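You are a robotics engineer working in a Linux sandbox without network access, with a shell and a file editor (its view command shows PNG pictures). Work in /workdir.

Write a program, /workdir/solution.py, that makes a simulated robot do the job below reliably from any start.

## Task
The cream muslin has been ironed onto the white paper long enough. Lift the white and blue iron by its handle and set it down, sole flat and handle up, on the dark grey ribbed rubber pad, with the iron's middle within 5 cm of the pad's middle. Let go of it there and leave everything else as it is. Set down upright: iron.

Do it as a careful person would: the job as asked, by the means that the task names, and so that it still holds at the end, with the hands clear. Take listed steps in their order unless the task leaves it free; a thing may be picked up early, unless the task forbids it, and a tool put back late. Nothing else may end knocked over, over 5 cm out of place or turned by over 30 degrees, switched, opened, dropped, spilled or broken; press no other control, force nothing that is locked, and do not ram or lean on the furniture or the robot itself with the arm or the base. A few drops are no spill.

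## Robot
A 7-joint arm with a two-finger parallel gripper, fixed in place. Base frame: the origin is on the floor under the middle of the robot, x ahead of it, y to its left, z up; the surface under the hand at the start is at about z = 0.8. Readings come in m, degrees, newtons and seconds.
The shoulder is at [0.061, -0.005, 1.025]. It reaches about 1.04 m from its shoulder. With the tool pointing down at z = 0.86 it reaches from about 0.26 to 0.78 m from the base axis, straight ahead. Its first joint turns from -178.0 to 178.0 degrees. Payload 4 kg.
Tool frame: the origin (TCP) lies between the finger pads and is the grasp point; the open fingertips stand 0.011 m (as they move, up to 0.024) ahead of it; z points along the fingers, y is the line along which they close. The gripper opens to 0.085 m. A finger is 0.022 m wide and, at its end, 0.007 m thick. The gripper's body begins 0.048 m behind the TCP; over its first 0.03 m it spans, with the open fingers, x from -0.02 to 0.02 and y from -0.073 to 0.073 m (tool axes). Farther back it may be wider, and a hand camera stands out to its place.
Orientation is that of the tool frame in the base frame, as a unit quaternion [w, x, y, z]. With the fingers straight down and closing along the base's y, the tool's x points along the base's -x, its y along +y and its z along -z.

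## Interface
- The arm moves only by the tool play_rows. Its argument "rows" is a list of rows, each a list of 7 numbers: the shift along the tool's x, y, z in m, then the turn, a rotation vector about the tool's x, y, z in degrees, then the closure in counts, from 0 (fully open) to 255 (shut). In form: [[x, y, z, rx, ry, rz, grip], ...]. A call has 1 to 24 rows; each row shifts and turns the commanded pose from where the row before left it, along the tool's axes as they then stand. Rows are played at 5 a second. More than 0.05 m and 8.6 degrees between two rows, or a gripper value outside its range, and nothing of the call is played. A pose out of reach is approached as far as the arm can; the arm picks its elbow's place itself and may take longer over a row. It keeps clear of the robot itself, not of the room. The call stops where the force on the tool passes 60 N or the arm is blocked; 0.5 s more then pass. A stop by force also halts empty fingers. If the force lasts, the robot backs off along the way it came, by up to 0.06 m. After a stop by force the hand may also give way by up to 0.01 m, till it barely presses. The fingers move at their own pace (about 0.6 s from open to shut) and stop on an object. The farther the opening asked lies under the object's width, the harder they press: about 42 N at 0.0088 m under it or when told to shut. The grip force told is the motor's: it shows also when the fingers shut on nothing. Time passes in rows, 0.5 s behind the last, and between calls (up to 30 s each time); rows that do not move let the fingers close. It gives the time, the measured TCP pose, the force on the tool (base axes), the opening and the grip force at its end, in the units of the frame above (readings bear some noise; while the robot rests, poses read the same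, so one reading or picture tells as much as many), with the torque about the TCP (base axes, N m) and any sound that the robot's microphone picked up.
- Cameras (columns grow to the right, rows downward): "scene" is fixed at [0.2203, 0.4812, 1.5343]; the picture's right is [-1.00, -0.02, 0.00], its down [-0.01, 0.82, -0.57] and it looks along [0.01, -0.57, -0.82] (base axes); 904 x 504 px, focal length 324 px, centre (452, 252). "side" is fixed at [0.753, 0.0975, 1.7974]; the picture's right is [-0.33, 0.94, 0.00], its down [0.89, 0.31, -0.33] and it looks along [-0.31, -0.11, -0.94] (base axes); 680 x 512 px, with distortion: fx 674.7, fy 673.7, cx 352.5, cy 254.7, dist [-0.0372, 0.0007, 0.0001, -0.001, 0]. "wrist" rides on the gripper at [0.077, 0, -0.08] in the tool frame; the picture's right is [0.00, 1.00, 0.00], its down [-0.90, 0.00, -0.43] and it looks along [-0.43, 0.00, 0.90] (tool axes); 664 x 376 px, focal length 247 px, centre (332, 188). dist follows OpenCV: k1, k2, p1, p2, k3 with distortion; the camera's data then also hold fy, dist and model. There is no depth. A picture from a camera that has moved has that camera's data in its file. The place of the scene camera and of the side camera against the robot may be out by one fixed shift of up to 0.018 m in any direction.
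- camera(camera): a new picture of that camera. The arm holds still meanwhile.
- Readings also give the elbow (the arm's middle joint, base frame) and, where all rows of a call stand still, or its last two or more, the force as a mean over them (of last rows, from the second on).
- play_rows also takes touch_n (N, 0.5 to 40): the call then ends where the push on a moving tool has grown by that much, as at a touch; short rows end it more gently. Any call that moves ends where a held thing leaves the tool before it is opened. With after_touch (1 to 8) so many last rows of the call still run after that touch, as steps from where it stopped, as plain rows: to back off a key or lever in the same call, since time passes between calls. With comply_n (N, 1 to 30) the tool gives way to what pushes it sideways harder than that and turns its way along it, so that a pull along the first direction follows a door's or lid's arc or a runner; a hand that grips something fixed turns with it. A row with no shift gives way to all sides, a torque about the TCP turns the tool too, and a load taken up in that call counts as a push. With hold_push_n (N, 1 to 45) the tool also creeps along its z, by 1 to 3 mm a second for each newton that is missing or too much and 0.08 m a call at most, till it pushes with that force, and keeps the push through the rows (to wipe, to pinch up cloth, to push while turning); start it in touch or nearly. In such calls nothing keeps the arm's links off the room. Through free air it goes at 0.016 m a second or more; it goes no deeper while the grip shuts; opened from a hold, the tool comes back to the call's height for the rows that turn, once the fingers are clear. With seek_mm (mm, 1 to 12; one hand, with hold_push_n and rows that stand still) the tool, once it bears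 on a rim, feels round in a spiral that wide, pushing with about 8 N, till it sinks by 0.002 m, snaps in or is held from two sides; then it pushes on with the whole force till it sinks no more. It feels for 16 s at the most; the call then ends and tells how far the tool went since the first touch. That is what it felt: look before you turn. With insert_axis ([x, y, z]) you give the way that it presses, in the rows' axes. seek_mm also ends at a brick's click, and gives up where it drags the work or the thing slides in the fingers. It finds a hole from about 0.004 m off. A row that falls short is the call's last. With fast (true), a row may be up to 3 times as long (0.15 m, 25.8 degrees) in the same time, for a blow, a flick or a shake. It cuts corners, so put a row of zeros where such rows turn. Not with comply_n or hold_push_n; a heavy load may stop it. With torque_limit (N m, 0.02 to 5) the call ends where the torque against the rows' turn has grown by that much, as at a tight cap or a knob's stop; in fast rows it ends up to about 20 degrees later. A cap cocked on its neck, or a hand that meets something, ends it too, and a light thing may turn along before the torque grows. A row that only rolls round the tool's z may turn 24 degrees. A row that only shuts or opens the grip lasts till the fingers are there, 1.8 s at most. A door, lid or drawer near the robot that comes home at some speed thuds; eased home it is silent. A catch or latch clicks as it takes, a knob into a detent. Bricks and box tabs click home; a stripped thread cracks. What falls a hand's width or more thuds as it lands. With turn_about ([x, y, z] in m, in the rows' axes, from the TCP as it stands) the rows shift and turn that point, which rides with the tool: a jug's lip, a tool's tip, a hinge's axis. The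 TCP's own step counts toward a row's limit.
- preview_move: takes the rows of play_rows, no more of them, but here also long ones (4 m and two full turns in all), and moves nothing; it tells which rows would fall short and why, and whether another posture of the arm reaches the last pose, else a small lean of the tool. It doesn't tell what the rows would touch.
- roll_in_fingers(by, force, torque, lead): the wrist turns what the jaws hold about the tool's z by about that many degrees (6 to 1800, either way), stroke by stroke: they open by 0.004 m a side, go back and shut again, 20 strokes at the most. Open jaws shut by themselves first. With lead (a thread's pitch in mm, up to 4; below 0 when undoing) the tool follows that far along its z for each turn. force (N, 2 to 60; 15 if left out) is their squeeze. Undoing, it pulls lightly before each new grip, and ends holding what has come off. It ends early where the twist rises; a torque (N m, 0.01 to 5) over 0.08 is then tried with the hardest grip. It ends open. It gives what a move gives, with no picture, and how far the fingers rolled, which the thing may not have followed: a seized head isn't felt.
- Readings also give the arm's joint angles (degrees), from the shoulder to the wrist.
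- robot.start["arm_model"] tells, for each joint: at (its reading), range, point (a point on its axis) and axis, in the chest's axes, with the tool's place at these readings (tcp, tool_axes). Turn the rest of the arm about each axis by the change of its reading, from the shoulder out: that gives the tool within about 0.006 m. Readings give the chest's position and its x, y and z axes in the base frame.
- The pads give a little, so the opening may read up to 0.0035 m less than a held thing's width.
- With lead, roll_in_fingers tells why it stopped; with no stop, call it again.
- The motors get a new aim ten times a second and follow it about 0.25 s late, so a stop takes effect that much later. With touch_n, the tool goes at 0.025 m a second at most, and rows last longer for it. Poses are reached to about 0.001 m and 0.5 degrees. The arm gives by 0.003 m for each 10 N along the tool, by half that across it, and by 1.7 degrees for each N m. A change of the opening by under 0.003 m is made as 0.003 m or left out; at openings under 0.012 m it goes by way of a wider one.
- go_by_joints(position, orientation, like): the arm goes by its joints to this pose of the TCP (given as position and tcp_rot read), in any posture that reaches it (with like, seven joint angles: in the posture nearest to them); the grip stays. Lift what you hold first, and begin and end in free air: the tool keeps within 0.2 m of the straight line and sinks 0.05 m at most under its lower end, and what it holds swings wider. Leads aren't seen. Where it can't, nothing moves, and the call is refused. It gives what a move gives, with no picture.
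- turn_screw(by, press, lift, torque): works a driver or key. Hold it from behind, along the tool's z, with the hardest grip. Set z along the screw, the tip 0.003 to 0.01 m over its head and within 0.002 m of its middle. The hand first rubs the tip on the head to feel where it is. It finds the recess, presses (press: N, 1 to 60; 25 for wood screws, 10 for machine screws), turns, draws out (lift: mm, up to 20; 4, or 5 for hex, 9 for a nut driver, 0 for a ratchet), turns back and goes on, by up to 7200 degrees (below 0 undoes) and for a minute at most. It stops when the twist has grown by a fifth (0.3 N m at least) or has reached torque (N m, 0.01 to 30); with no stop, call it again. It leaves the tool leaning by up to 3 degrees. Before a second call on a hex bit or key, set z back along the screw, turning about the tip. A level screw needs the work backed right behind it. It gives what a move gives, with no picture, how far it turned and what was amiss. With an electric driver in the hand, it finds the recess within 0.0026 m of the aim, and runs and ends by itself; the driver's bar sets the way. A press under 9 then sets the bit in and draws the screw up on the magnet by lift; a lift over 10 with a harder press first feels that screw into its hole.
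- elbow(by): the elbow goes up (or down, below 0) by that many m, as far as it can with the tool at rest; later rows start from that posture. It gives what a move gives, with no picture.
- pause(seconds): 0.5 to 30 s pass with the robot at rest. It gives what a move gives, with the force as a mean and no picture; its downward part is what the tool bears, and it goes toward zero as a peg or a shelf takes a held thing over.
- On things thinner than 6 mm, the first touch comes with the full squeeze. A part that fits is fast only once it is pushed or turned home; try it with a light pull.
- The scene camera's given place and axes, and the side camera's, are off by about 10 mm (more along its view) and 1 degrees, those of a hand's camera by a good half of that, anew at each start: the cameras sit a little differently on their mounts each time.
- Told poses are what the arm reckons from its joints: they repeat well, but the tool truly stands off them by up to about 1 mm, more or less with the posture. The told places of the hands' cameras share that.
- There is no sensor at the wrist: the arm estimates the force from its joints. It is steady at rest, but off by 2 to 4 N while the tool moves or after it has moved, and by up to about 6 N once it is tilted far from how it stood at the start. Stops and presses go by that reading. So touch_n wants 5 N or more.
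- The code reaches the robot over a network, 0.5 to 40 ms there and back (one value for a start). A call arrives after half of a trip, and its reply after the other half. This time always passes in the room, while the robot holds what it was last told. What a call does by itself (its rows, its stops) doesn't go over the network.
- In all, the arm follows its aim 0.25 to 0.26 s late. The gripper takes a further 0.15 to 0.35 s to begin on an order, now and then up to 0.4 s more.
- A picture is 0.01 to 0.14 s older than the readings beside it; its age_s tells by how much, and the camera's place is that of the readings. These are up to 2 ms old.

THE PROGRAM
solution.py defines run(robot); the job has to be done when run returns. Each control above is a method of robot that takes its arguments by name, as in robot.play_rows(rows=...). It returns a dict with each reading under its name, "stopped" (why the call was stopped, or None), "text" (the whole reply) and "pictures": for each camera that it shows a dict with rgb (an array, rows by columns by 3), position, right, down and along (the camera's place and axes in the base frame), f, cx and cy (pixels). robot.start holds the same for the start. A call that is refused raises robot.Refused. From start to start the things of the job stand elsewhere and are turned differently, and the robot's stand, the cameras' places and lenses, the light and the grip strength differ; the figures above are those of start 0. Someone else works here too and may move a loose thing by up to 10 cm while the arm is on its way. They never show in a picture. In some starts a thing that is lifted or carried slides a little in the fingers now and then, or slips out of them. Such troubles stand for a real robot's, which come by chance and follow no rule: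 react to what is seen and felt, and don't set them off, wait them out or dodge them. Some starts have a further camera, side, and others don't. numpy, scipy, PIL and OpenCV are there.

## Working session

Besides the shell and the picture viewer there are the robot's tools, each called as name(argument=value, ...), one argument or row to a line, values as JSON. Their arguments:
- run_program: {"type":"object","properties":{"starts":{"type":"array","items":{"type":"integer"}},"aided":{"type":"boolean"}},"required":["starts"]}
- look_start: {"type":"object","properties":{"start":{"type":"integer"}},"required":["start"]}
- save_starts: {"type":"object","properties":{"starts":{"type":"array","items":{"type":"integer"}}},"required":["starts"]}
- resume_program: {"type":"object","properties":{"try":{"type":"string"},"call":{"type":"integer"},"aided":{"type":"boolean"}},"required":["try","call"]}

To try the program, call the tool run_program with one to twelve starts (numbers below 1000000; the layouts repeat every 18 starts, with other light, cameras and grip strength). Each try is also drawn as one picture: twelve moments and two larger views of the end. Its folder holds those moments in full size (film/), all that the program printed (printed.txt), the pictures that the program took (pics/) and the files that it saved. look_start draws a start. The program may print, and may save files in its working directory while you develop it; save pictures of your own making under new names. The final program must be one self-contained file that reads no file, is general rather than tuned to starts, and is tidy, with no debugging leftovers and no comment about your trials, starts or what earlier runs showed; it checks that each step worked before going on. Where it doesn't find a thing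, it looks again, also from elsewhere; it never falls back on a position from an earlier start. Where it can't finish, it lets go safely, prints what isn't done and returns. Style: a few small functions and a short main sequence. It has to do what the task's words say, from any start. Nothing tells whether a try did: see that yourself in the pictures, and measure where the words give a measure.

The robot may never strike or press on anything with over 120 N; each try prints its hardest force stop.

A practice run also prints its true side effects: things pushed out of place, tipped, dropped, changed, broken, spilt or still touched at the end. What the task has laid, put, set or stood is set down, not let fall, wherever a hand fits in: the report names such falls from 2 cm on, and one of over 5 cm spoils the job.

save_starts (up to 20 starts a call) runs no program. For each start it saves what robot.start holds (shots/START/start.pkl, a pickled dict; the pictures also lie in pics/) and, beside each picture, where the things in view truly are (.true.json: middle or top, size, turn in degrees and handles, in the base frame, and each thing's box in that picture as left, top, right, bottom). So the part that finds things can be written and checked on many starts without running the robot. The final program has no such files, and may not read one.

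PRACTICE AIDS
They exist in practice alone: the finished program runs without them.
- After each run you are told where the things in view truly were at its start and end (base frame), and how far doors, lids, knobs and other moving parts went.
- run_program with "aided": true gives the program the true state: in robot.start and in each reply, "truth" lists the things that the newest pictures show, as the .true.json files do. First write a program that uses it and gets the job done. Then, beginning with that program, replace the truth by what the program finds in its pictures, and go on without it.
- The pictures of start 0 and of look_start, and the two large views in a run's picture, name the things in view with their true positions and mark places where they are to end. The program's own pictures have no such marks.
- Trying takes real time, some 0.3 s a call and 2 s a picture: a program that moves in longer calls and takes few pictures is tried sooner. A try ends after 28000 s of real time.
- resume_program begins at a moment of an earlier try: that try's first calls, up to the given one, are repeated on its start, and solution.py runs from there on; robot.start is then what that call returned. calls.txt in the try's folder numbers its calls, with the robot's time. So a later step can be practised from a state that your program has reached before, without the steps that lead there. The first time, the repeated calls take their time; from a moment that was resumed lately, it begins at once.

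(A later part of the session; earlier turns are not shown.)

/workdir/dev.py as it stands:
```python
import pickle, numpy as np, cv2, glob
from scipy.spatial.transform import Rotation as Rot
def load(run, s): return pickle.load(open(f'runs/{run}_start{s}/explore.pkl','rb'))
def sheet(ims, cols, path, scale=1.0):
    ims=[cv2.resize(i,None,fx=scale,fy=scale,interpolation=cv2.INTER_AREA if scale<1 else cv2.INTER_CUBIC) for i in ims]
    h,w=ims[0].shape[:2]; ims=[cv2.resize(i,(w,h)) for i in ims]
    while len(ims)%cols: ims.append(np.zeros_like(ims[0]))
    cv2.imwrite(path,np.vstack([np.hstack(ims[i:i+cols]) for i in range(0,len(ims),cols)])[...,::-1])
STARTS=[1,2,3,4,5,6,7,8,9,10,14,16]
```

View /workdir/tmp/a.png

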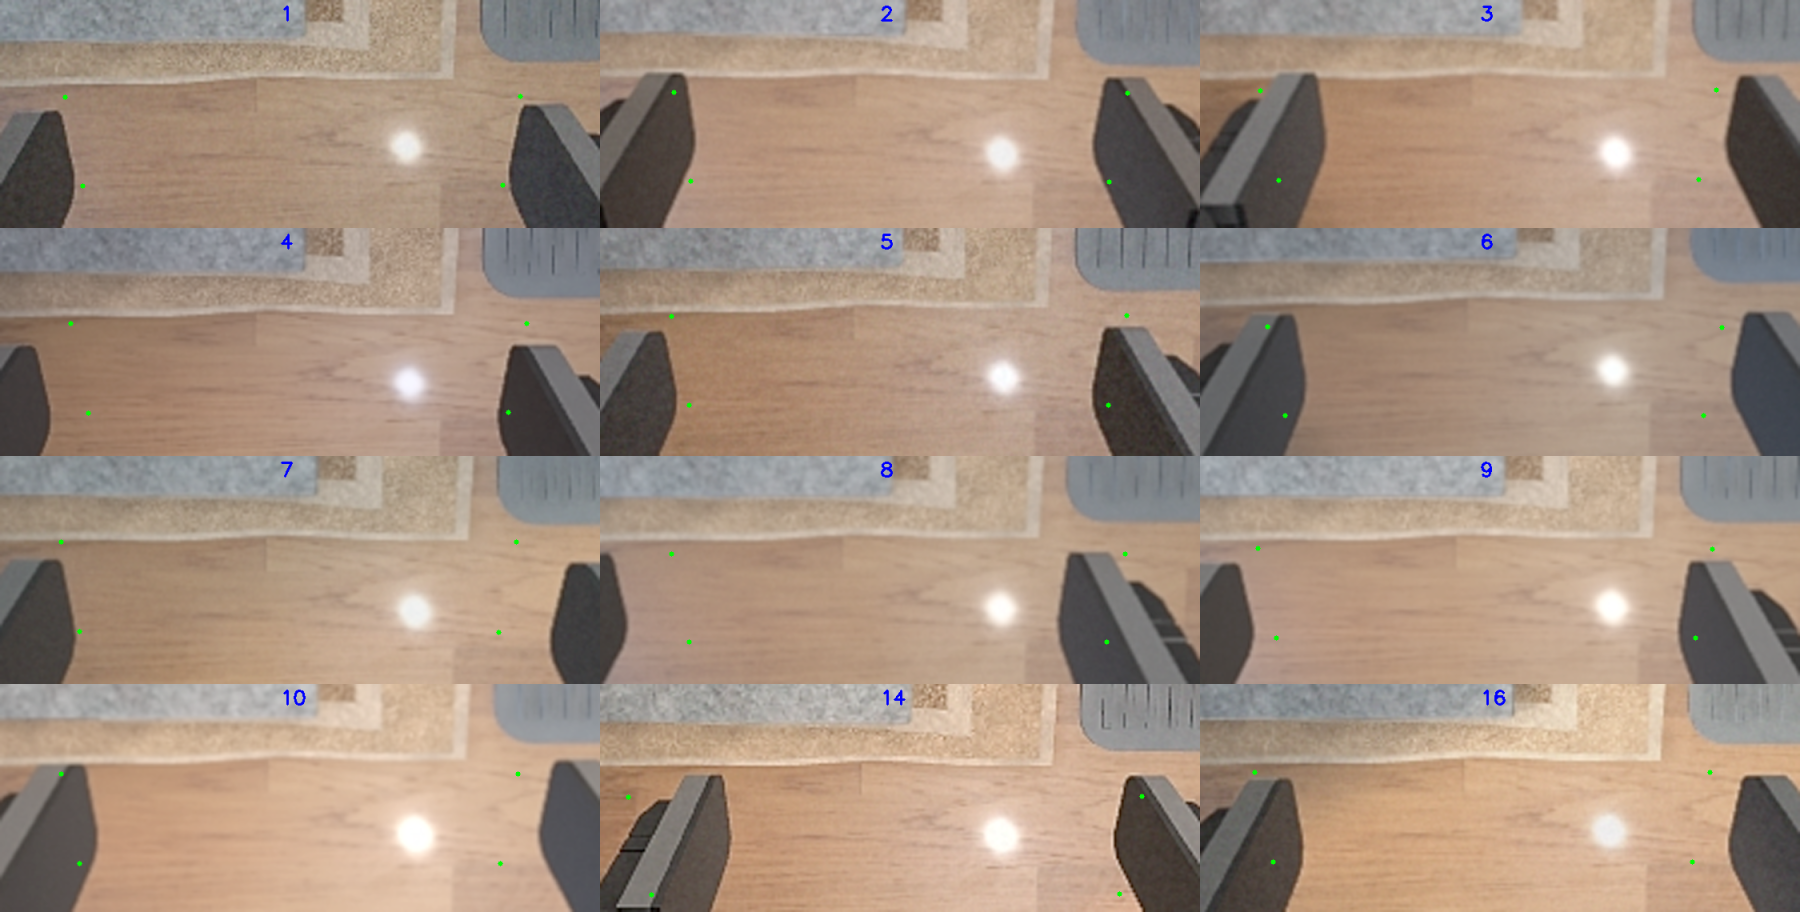

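```bash
cd /workdir; cat > fitmodel.py <<'E'
from dev import *
from scipy.optimize import least_squares
ANG=np.radians(np.arange(0,360,10)); DIRS=np.c_[np.cos(ANG),np.sin(ANG)]
def teal_pts(rgb):
    f=cv2.GaussianBlur(rgb.astype(np.float32),(0,0),0.8); r,g,b=f[...,0],f[...,1],f[...,2]
    m=((np.minimum(g,b)-r)/(r+g+b+30)>0.08).astype(np.uint8)
    core=((np.minimum(g,b)-r)/(r+g+b+30)>0.2)&(g>0.62*b)
    n,lab=cv2.connectedComponents(m); cnt=np.bincount(lab[core],minlength=n); cnt[0]=0
    keep=(cnt>max(10,0.01*cnt.max()))[lab]
    return cv2.convexHull(cv2.findNonZero(keep.astype(np.uint8)))[:,0].astype(float)+0.5
def tips(rgbs):
    red=np.max([cv2.GaussianBlur(i[...,0].astype(np.float32),(0,0),0.8) for i in rgbs],0)
    h,w=red.shape; out=[]
    win=red[h//2:,w//4:3*w//4]; lo,hi=np.percentile(win,10),np.percentile(win,70)
    m=(red<lo+0.45*(hi-lo)).astype(np.uint8); m=cv2.morphologyEx(m,cv2.MORPH_OPEN,np.ones((5,5)))
    n,lab=cv2.connectedComponents(m); m=np.isin(lab,np.unique(lab[-1][lab[-1]>0]))
    v,u=np.nonzero(m)
    for side in(-1,1):
        k=(side*(u-w/2)>0)&(abs(u-w/2)<0.25*w); k&=v<v[k].min()+42
        out.append(np.c_[u[k],v[k]]+0.5)
    return out,m
FD=np.radians([90,60,30,0])
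def fdirs(side): return np.c_[-side*np.cos(FD),-np.sin(FD)]
def proj(p,P,d):
    A=np.array([p['right'],p['down'],p['along']])
    c=((P-p['position'])@A.T-d[:3])@Rot.from_rotvec(d[3:]).as_matrix()
    return p['f']*c[:,:2]/c[:,2:]+[p['cx'],p['cy']]
if __name__=='__main__':
    D=[];ms=[]
    for s in STARTS:
        L=load('004',s); E={e['tag']:e for e in L if e['cam']=='wrist'}
        T=E['down']['truth']; h=np.array(T['iron']['handles'][0]); yaw=np.radians(-102.5)
        Ri=Rot.from_euler('z',yaw).as_matrix(); views=[]
        for t in['over','v4','v5','hover','down']:
            p=E[t]['pic']; pts=teal_pts(p['rgb']); S=pts@DIRS.T; ex=pts[S.argmax(0)]
            ok=(ex[:,1]>3)&(ex[:,1]<372)
            views.append((p,S.max(0),ok))
        tp,m=tips([E[t]['pic']['rgb'] for t in['over']]); ms.append(np.where(m[...,None],E['over']['pic']['rgb']//2+np.array([0,100,0],np.uint8),E['over']['pic']['rgb'])[170:,120:-120])
        r=E['over']['r']
        D.append(dict(h=h,Ri=Ri,views=views,tips=[(t@fdirs(sd).T).max(0) for t,sd in zip(tp,(-1,1))],r=r,R=Rot.from_quat(r['tcp_rot'],scalar_first=True).as_matrix(),p=E['over']['pic']))
    sheet(ms,4,'tmp/a.png')
    M0=np.array([[.118,0.001,-.08],[.10,.017,-.08],[.07,.033,-.08],[.04,.043,-.08],[.0,.05,-.08],[-.03,.049,-.07],[-.06,.042,-.06],[-.068,.02,-.05]])
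    F0=np.array([[.011,.009],[.007,.011],[-.008,.011]])
    def res(x):
        M=x[:M0.size].reshape(-1,3); F=x[M0.size:M0.size+6].reshape(-1,2); dd=x[M0.size+6:].reshape(-1,6); out=[]
        MM=np.r_[M,M*[1,-1,1]]
        for d,e in zip(dd,D):
            for p,S,ok in e['views']:
                out.append(((proj(p,MM@e['Ri'].T+e['h'],d)@DIRS.T).max(0)-S)*ok*0.5)
            for sd,S in zip((-1,1),e['tips']):
                P=np.c_[F[:,0],np.full(3,sd*e['r']['opening']/2),F[:,1]]@e['R'].T+e['r']['position']
                out.append(((proj(e['p'],P,d)@fdirs(sd).T).max(0)-S)*1.0)
            out.append(d/[.007,.007,.007,.01,.01,.01])
        out.append((M-M0).ravel()/0.02); out.append((F-F0).ravel()/0.002)
        return np.concatenate(out)
    x=np.r_[M0.ravel(),F0.ravel(),np.zeros(6*len(D))]
    o=least_squares(res,x,x_scale=0.01,loss='soft_l1',max_nfev=60); x=o.x
    np.set_printoptions(suppress=True,precision=4,linewidth=150)
    print(x[:M0.size].reshape(-1,3)); print(x[M0.size:M0.size+6].reshape(-1,2))
    dd=x[M0.size+6:].reshape(-1,6); print(np.round(np.c_[dd[:,:3]*1000,np.degrees(dd[:,3:])],1))
    r=res(x)[:len(D)*(5*36+14)].reshape(len(D),-1)
    print('rms per view',np.sqrt((r[:,:180].reshape(len(D),5,36)**2).mean((0,2)))*2,'tips',np.sqrt((r[:,180:188]**2).mean(0)))
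    np.save('tmp/mounts.npy',dd)
E
time python3 fitmodel.py
```

```text
[[ 0.1148  0.014  -0.1903]
 [ 0.0934  0.0284 -0.1192]
 [ 0.0688  0.0379 -0.0797]
 [ 0.0437  0.0439 -0.069 ]
 [ 0.0076  0.0486 -0.0684]
 [-0.0347  0.0472 -0.0649]
 [-0.0622  0.0378 -0.057 ]
 [-0.0614  0.021  -0.0352]]
[[ 0.0176  0.0196]
 [ 0.007   0.011 ]
 [-0.009   0.0132]]
[[ -1.8 -15.1   8.9  -1.8   1.    0.1]
 [ -0.8 -10.9  -0.6  -1.6   0.1  -0.6]
 [ -6.2 -13.5  -3.3  -2.4  -0.6   0.2]
 [  2.3 -16.4  10.9  -1.9   0.4  -0.3]
 [ -0.3 -17.6   3.9  -2.4   0.6   0.3]
 [ -4.7 -12.3   6.1  -2.6   0.1   0.2]
 [ -4.9 -14.6  17.9  -2.1   0.2  -0.3]
 [  8.1 -12.2   8.8  -1.7   0.9  -0.2]
 [  3.8 -17.3   6.3  -2.6   0.2   0.3]
 [ -4.8 -13.    8.2  -2.8  -0.3   0.6]
 [ -8.6 -16.3 -21.   -2.3   0.9  -0.3]
 [ -6.4 -10.3   8.1  -1.9   0.5   0.5]]
rms per view [ 4.8913  2.3337  5.8147  2.9454 16.0255] tips [13.6902 13.5976 10.8609  4.5706  2.7984  2.7573  2.5356  2.3302]
real	0m24.281s
user	0m29.412s
sys	0m0.241s
```

View /workdir/tmp/a.png

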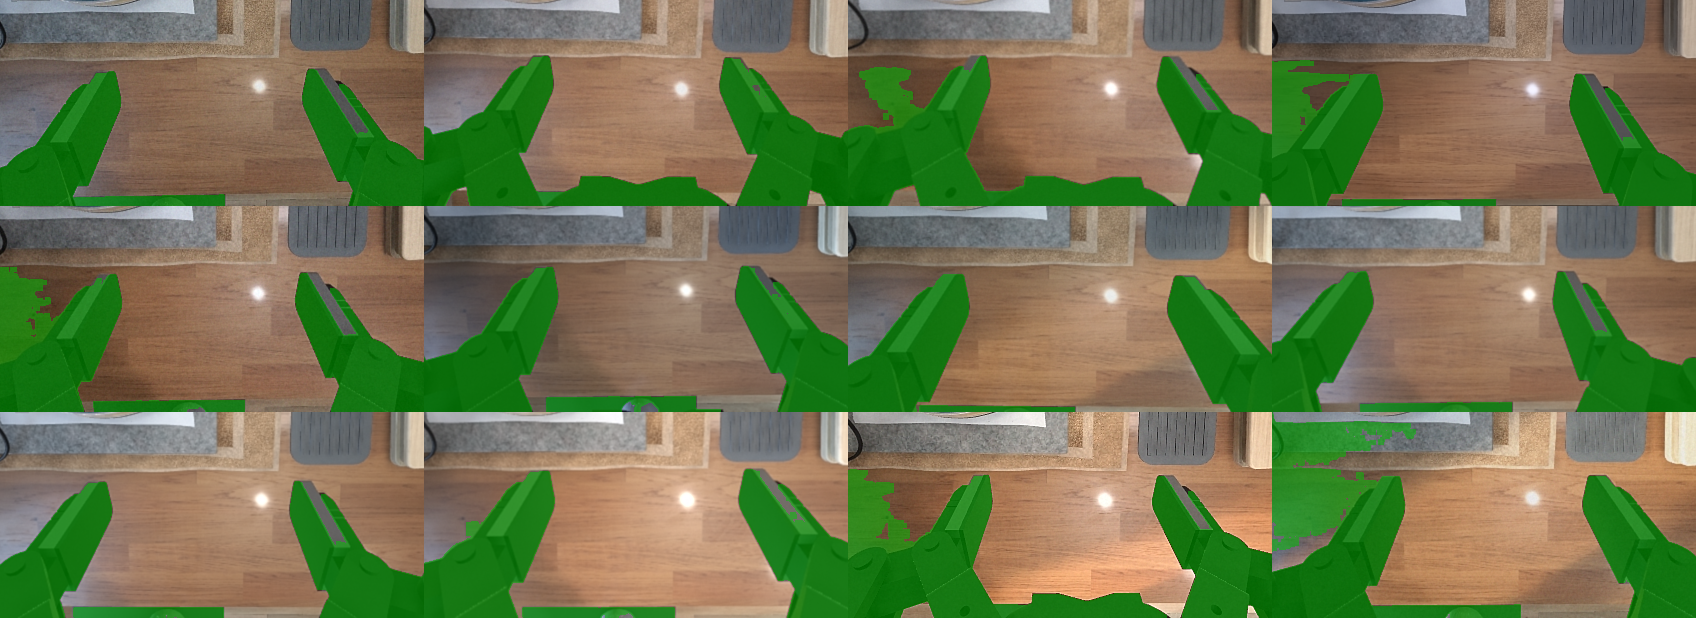

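```bash
cd /workdir; sed -i "s/for t in\['over'\]\]); ms/for t in['over','v2','v3','v4','v5','hover','end']]); ms/; s/for t in\['over','v4','v5','hover','down'\]:/for t in['over','v4','v5','hover']:/; s/5\*36+14/4*36+14/; s/r\[:,:180\].reshape(len(D),5,36)/r[:,:144].reshape(len(D),4,36)/; s/r\[:,180:188\]/r[:,144:152]/; s/(M-M0).ravel()\/0.02/(M-M0).ravel()\/0.01/; s/lo+0.45/lo+0.4/" fitmodel.py; python3 fitmodel.py; python3 - <<'E'
import cv2
im=cv2.imread('/workdir/tmp/a.png'); cv2.imwrite('/workdir/tmp/a.png',cv2.resize(im,None,fx=0.7,fy=0.7,interpolation=cv2.INTER_AREA))
E
```

```text
[[ 0.1252  0.0032 -0.105 ]
 [ 0.1013  0.021  -0.0789]
 [ 0.0731  0.0347 -0.0734]
 [ 0.0427  0.0446 -0.0742]
 [ 0.0062  0.0494 -0.0701]
 [-0.0305  0.0491 -0.068 ]
 [-0.061   0.0381 -0.0521]
 [-0.0574  0.0201 -0.0245]]
[[ 0.0099  0.0149]
 [ 0.007   0.011 ]
 [-0.0089  0.0136]]
[[  0.5  -2.5   9.4  -0.2   0.5   0.6]
 [ -0.6   0.5  -4.8   0.2   0.2  -1. ]
 [ -5.9  -0.4  -3.4  -0.5  -0.7   0. ]
 [  4.6  -4.   10.8  -0.2  -0.1  -0. ]
 [  2.2  -4.5   3.9  -0.5   0.1   0.4]
 [ -4.3  -0.5   4.   -0.7  -0.    0.1]
 [ -4.3  -2.9  16.3  -0.3   0.   -0.3]
 [  9.5  -0.    7.    0.2   0.6  -0.1]
 [  4.6  -4.8   4.7  -0.7  -0.1   0.4]
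 [ -4.4  -0.5   6.8  -0.9  -0.4   0.6]
 [ -8.8  -2.2 -19.5  -0.3   0.8  -0.2]
 [ -7.1  -4.    4.1  -1.    0.5   0.5]]
rms per view [1.958  0.8272 2.2374 8.8805] tips [0.4898 0.7524 1.6361 1.8563 1.0055 1.0763 1.3115 1.3967]
```

View /workdir/tmp/a.png

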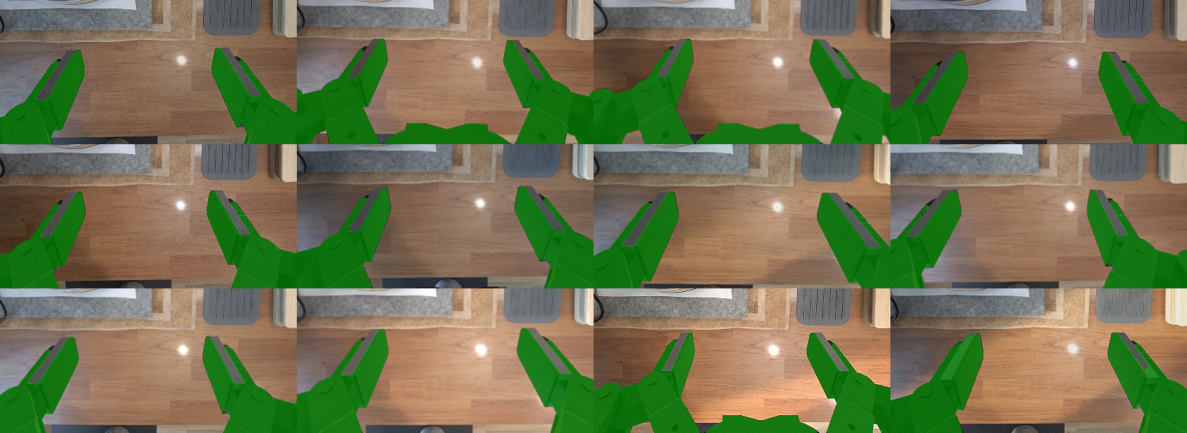

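```bash
cd /workdir; cat > siftmount.py <<'E'
from dev import *
from scipy.optimize import least_squares
import itertools, sys
def rays(p,uv,d):
    A=np.array([p['right'],p['down'],p['along']])
    c=np.c_[(uv-[p['cx'],p['cy']])/p['f'],np.ones(len(uv))]@Rot.from_rotvec(d[3:]).as_matrix().T@A
    return p['position']+d[:3]@A, c/np.linalg.norm(c,axis=1,keepdims=True)
def tri(p,q,a,b,d):
    o1,r1=rays(p,a,d); o2,r2=rays(q,b,d); n=np.cross(r1,r2); nn=(n**2).sum(1)
    t1=(np.cross(o2-o1,r2)*n).sum(1)/nn; t2=(np.cross(o2-o1,r1)*n).sum(1)/nn
    return (n@(o2-o1))/np.sqrt(nn)/np.maximum(abs(t1),.1)*p['f'], (o1+t1[:,None]*r1+o2+t2[:,None]*r2)/2
def mount(pics,my):
    sift=cv2.SIFT_create(2500,contrastThreshold=0.012); K=[]
    for p in pics:
        k,de=sift.detectAndCompute(cv2.cvtColor(p['rgb'],cv2.COLOR_RGB2GRAY),None); K.append((np.array([x.pt for x in k])+0.25,de))
    P=[]; d=np.zeros(6)
    for i,j in itertools.combinations(range(len(pics)),2):
        m=[a for a,b in cv2.BFMatcher().knnMatch(K[i][1],K[j][1],k=2) if a.distance<0.75*b.distance]
        if len(m)<5: continue
        a=K[i][0][[x.queryIdx for x in m]]; b=K[j][0][[x.trainIdx for x in m]]
        e,X=tri(pics[i],pics[j],a,b,d); k=(abs(e)<25)&(X[:,2]>0.72)&(X[:,2]<0.98)&(np.linalg.norm(a-b,axis=1)>6)
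        if k.sum()>4: P.append((i,j,a[k][:120],b[k][:120]))
    f=lambda d: np.concatenate([tri(pics[i],pics[j],a,b,d)[0] for i,j,a,b in P])
    for sc in(4,1): d=least_squares(f,d,loss='cauchy',f_scale=sc,x_scale=0.01).x
    X=np.concatenate([tri(pics[i],pics[j],a,b,d)[1] for i,j,a,b in P]); e=f(d)
    k=(abs(e)<1.5)&(abs(X[:,0]-.65)<.16)&(abs(X[:,1]-my)<.2)&(X[:,2]<.835)
    return d,len(e),np.median(abs(e)),np.median(X[k,2])
if __name__=='__main__':
    out=[]
    for s in STARTS:
        L=load('004',s); E={e['tag']:e for e in L if e['cam']=='wrist'}
        d,n,e,z=mount([E[t]['pic'] for t in['over','v2','v3','v4','v5','hover','end']],E['down']['truth']['iron']['centre'][1])
        print(s,np.round(np.r_[d[:3]*1000,np.degrees(d[3:])],1),n,round(e,2),'mat z',round(z,4)); out.append(d)
    np.save('tmp/mounts_sift.npy',out); print(np.mean(out,0))
E
python3 siftmount.py
```

```text
1 [-0.5 -1.3  3.2 -0.1  0.4  0.9] 1204 0.36 mat z 0.8168
2 [ -1.1   6.6 -11.    0.5   0.2  -0.5] 1919 0.25 mat z 0.8179
3 [-5.8  5.  -9.2  0.4 -0.6 -0.3] 1902 0.21 mat z 0.8169
4 [ 2.8 -1.2  5.7  0.1  0.1  0.1] 1994 0.15 mat z 0.8156
5 [ 0.5 -0.4 -4.1 -0.1  0.6  0.3] 1349 0.23 mat z 0.8171
6 [-5.   2.7 -1.1 -0.4 -0.1  0.4] 2072 0.14 mat z 0.8177
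7 [-3.3  3.1 10.8  0.6 -0.1 -0.4] 1994 0.28 mat z 0.8175
8 [ 9.3  2.2  0.7  0.4  0.6 -0.1] 2134 0.23 mat z 0.8165
9 [ 6.3 -0.2 -0.7  0.1 -0.4  0.3] 2252 0.15 mat z 0.8168
10 [-3.8  5.3  3.  -0.  -0.4  0.5] 2192 0.15 mat z 0.8183
14 [ -9.2  -0.5 -26.    0.2   0.8  -0.4] 1261 0.21 mat z 0.8165
16 [-5.1  2.8 -0.6  0.1  0.2  0.6] 1407 0.27 mat z 0.8166
[-0.00123373  0.00200462 -0.00243349  0.0024629   0.0020054   0.00174345]
```

```bash
cd /workdir; cat > fit2.py <<'E'
from fitmodel import *
from siftmount import rays
import matplotlib; matplotlib.use('Agg'); import matplotlib.pyplot as plt
np.set_printoptions(suppress=True,precision=4,linewidth=150)
dd=np.load('tmp/mounts_sift.npy'); fig,ax=plt.subplots(1,2,figsize=(13,5)); D=[]
for s,d in zip(STARTS,dd):
    L=load('004',s); E={e['tag']:e for e in L if e['cam']=='wrist'}
    tp,m=tips([E[t]['pic']['rgb'] for t in['over','v2','v3','v4','v5','hover','end']])
    c=np.concatenate([c[:,0] for c in cv2.findContours(m.astype(np.uint8),cv2.RETR_LIST,cv2.CHAIN_APPROX_NONE)[0]])+0.5
    r=E['over']['r']; R=Rot.from_quat(r['tcp_rot'],scalar_first=True).as_matrix()
    o,v=rays(E['over']['pic'],c,d); o=R.T@(o-r['position']); v=v@R
    for sd in(-1,1):
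        t=(sd*r['opening']/2-o[1])/v[:,1]; P=o+t[:,None]*v; k=(t>0)&(abs(P[:,0])<.02)&(P[:,2]>-.025)&(P[:,2]<.03)
        ax[0].plot(P[k,0],P[k,2],'.',ms=1,color='rb'[sd>0])
    T=E['down']['truth']; h=np.array(T['iron']['handles'][0]); Ri=Rot.from_euler('z',np.radians(-102.5)).as_matrix()
    for t in['over','v4','v5','hover','end']:
        p=E[t]['pic']; pts=teal_pts(p['rgb']); S=pts@DIRS.T; ex=pts[S.argmax(0)]
        if t=='end':
            T=E[t]['truth']; h=np.array(T['iron']['handles'][0]); a=np.array(T['spray button']['centre'])-h; Ri=Rot.from_euler('z',np.radians(T['iron']['yaw'])).as_matrix()
        D.append((t,s,p,S.max(0),(ex[:,1]>3)&(ex[:,1]<372),h,Ri,d))
        o,v=rays(p,pts,d); P=(o+v*((h[2]-.07-o[2])/v[:,2])[:,None]-h)@Ri
        ax[1].plot(P[:,0],P[:,1],'-',lw=.5,color=dict(over='k',v4='r',v5='g',hover='b',end='m')[t])
for a in ax: a.set_aspect('equal'); a.grid()
plt.tight_layout(); plt.savefig('tmp/a.png',dpi=90)
pickle.dump(D,open('tmp/tealdata.pkl','wb'))
E
python3 fit2.py
```

```text
Traceback (most recent call last):
  File "/workdir/fit2.py", line 3, in <module>
    import matplotlib; matplotlib.use('Agg'); import matplotlib.pyplot as plt
    ^^^^^^^^^^^^^^^^^
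ModuleNotFoundError: No module named 'matplotlib'
```

View /workdir/tmp/a.png

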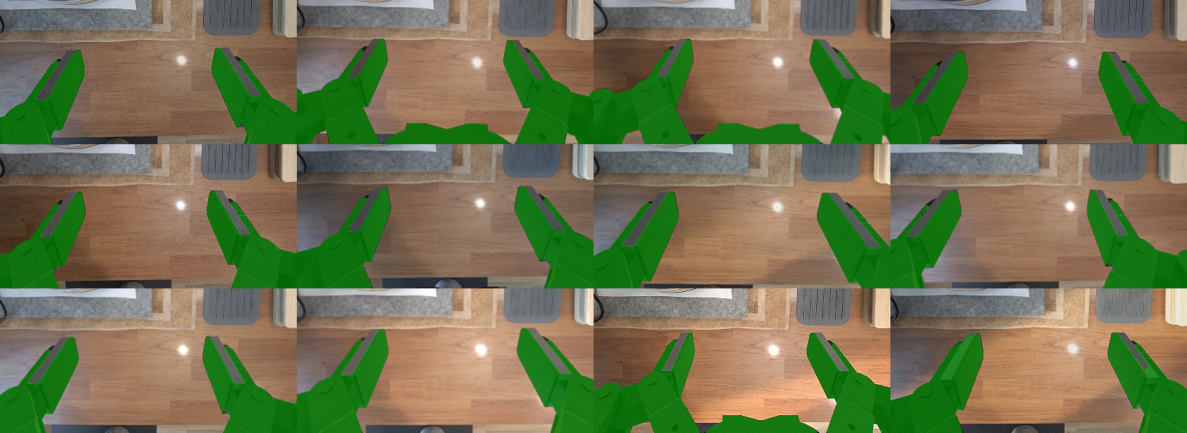

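```bash
cd /workdir; python3 - <<'E'
s=open('fit2.py').read()
s=s.replace("import matplotlib; matplotlib.use('Agg'); import matplotlib.pyplot as plt","""
im=np.full((460,1300,3),255,np.uint8)
def A0(P): return np.c_[200+P[:,0]*8000,230-P[:,1]*8000].astype(np.int32)
def A1(P): return np.c_[780+P[:,0]*3600,230-P[:,1]*3600].astype(np.int32)
for g in np.arange(-.025,.026,.005):
    for a,b in(([g,-.025],[g,.025]),([-.025,g],[.025,g])): cv2.polylines(im,[A0(np.array([a,b]))],False,(200,200,200) if abs(g)>1e-6 else (0,0,0))
for g in np.arange(-.08,.141,.02):
    for a,b in(([g,-.06],[g,.06]),([-.08,g],[.14,g])): cv2.polylines(im,[A1(np.array([a,b]))],False,(200,200,200) if abs(g)>1e-6 else (0,0,0))
""").replace("fig,ax=plt.subplots(1,2,figsize=(13,5)); ","")
s=s.replace("ax[0].plot(P[k,0],P[k,2],'.',ms=1,color='rb'[sd>0])","[cv2.circle(im,tuple(map(int,q)),1,(255,0,0) if sd>0 else (0,0,255)) for q in A0(P[k][:,[0,2]])]")
s=s.replace("ax[1].plot(P[:,0],P[:,1],'-',lw=.5,color=dict(over='k',v4='r',v5='g',hover='b',end='m')[t])","cv2.polylines(im,[A1(P)],True,dict(over=(0,0,0),v4=(0,0,255),v5=(0,160,0),hover=(255,0,0),end=(255,0,255))[t])")
s=s.replace("for a in ax: a.set_aspect('equal'); a.grid()\nplt.tight_layout(); plt.savefig('tmp/a.png',dpi=90)","cv2.imwrite('tmp/a.png',im)")
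open('fit2.py','w').write(s)
E
python3 fit2.py
```

```text
(no output)
```

View /workdir/tmp/a.png

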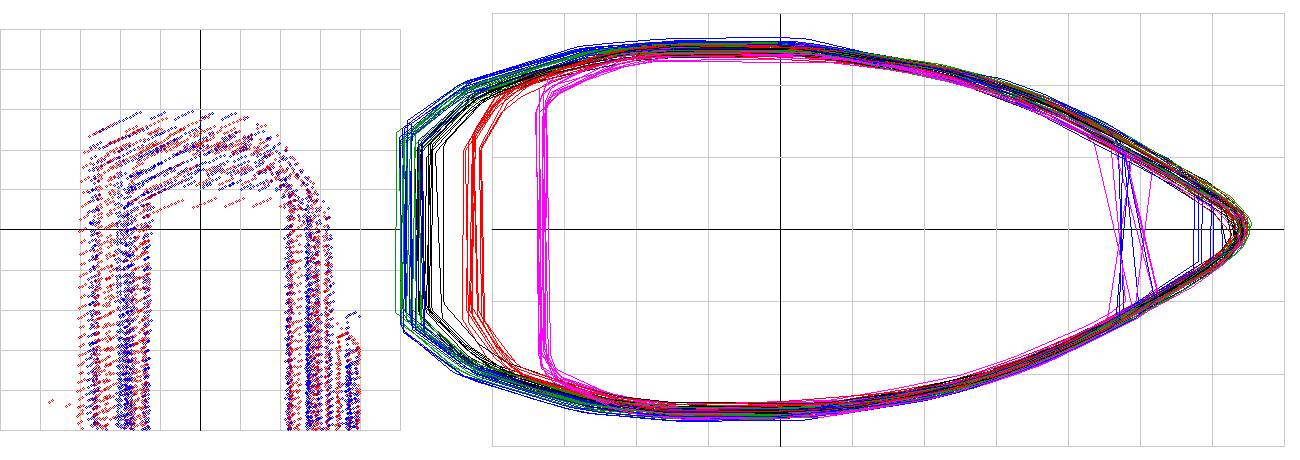

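```bash
cd /workdir; cat > fit3.py <<'E'
from fitmodel import *
np.set_printoptions(suppress=True,precision=4,linewidth=150)
D=pickle.load(open('tmp/tealdata.pkl','rb'))
def teal2(rgb):
    f=cv2.GaussianBlur(rgb.astype(np.float32),(0,0),0.8); r,g,b=f[...,0],f[...,1],f[...,2]
    t=(np.minimum(g,b)-r)/(r+g+b+30)
    n,lab=cv2.connectedComponents((t>0.09).astype(np.uint8)); cnt=np.bincount(lab[(t>0.14)&(g>0.65*b)],minlength=n); cnt[0]=0
    return cv2.convexHull(cv2.findNonZero((cnt>8)[lab].astype(np.uint8)))[:,0]+0.5,t
V=[]
for t,s,p,S,ok,h,Ri,d in D:
    pts,tt=teal2(p['rgb']); S=pts@DIRS.T; ex=pts[S.argmax(0)]
    V.append((t,s,p,S.max(0),(ex[:,1]>3),h,Ri,d))
    if t=='over':
        T=load('004',s)[0]['truth']; c=np.array([[0.605,T['iron']['centre'][1]-0.437,0.806]]); u,v=proj(p,c,d)[0].astype(int)
        print(s,'pad rgb',p['rgb'][v-40:v+40,u-20:u+20].reshape(-1,3).mean(0).round(),'t',np.percentile(tt[v-40:v+40,u-20:u+20],[50,99]).round(3))
M0=np.array([[.128,0.001,-.07],[.10,.021,-.07],[.07,.036,-.07],[.04,.045,-.07],[.0,.05,-.07],[-.03,.049,-.07],[-.06,.038,-.052],[-.06,.02,-.03]])
def res(x):
    M=x.reshape(-1,3); MM=np.r_[M,M*[1,-1,1]]
    return np.concatenate([((proj(p,MM@Ri.T+h,d)@DIRS.T).max(0)-S)*ok*(p['position'][2]-h[2]+.07)/.247 for t,s,p,S,ok,h,Ri,d in V]+[(M-M0).ravel()/0.003])
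o=least_squares(res,M0.ravel(),x_scale=.01,loss='soft_l1'); print(o.x.reshape(-1,3))
r=res(o.x)[:len(V)*36].reshape(12,5,36); print('rms mm',np.sqrt((r**2).mean(2)).round(1).T)
E
python3 fit3.py
```

```text
1 pad rgb [80. 86. 90.] t [0.02  0.031]
2 pad rgb [88. 91. 96.] t [0.009 0.018]
3 pad rgb [91. 94. 98.] t [0.011 0.016]
4 pad rgb [80. 85. 92.] t [0.015 0.019]
5 pad rgb [89. 93. 99.] t [0.014 0.022]
6 pad rgb [73. 81. 90.] t [0.028 0.04 ]
7 pad rgb [80. 88. 94.] t [0.029 0.035]
8 pad rgb [ 89.  95. 100.] t [0.017 0.024]
9 pad rgb [ 97. 102. 106.] t [0.015 0.021]
10 pad rgb [105. 108. 110.] t [0.007 0.014]
14 pad rgb [105. 106. 104.] t [-0.002  0.005]
16 pad rgb [105. 108. 109.] t [0.009 0.024]
[[ 0.1277  0.0024 -0.0682]
 [ 0.1129  0.014  -0.0725]
 [ 0.0725  0.035  -0.0692]
 [ 0.0407  0.0446 -0.067 ]
 [ 0.0142  0.0485 -0.0648]
 [-0.0387  0.047  -0.0574]
 [-0.0592  0.0348 -0.0404]
 [-0.0539  0.0194 -0.0156]]
rms mm [[ 1.6  2.7  1.2  1.   1.4  0.8  0.8  1.1  1.3  1.1  1.8  1. ]
 [ 1.5  2.7  0.7  1.2  1.2  0.8  0.7  1.3  0.9  1.1  1.7  1.1]
 [ 1.1  2.2  1.   0.8  1.1  0.7  1.6  0.6  1.2  1.2  1.8  1.6]
 [ 1.2  2.   0.6  0.5  1.2  0.8  1.1  0.8  0.6  0.7  1.1  0.7]
 [ 1.4 13.5  0.9  0.8  1.2  1.2  1.2  1.6  1.8 14.5  1.4  1.9]]
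```

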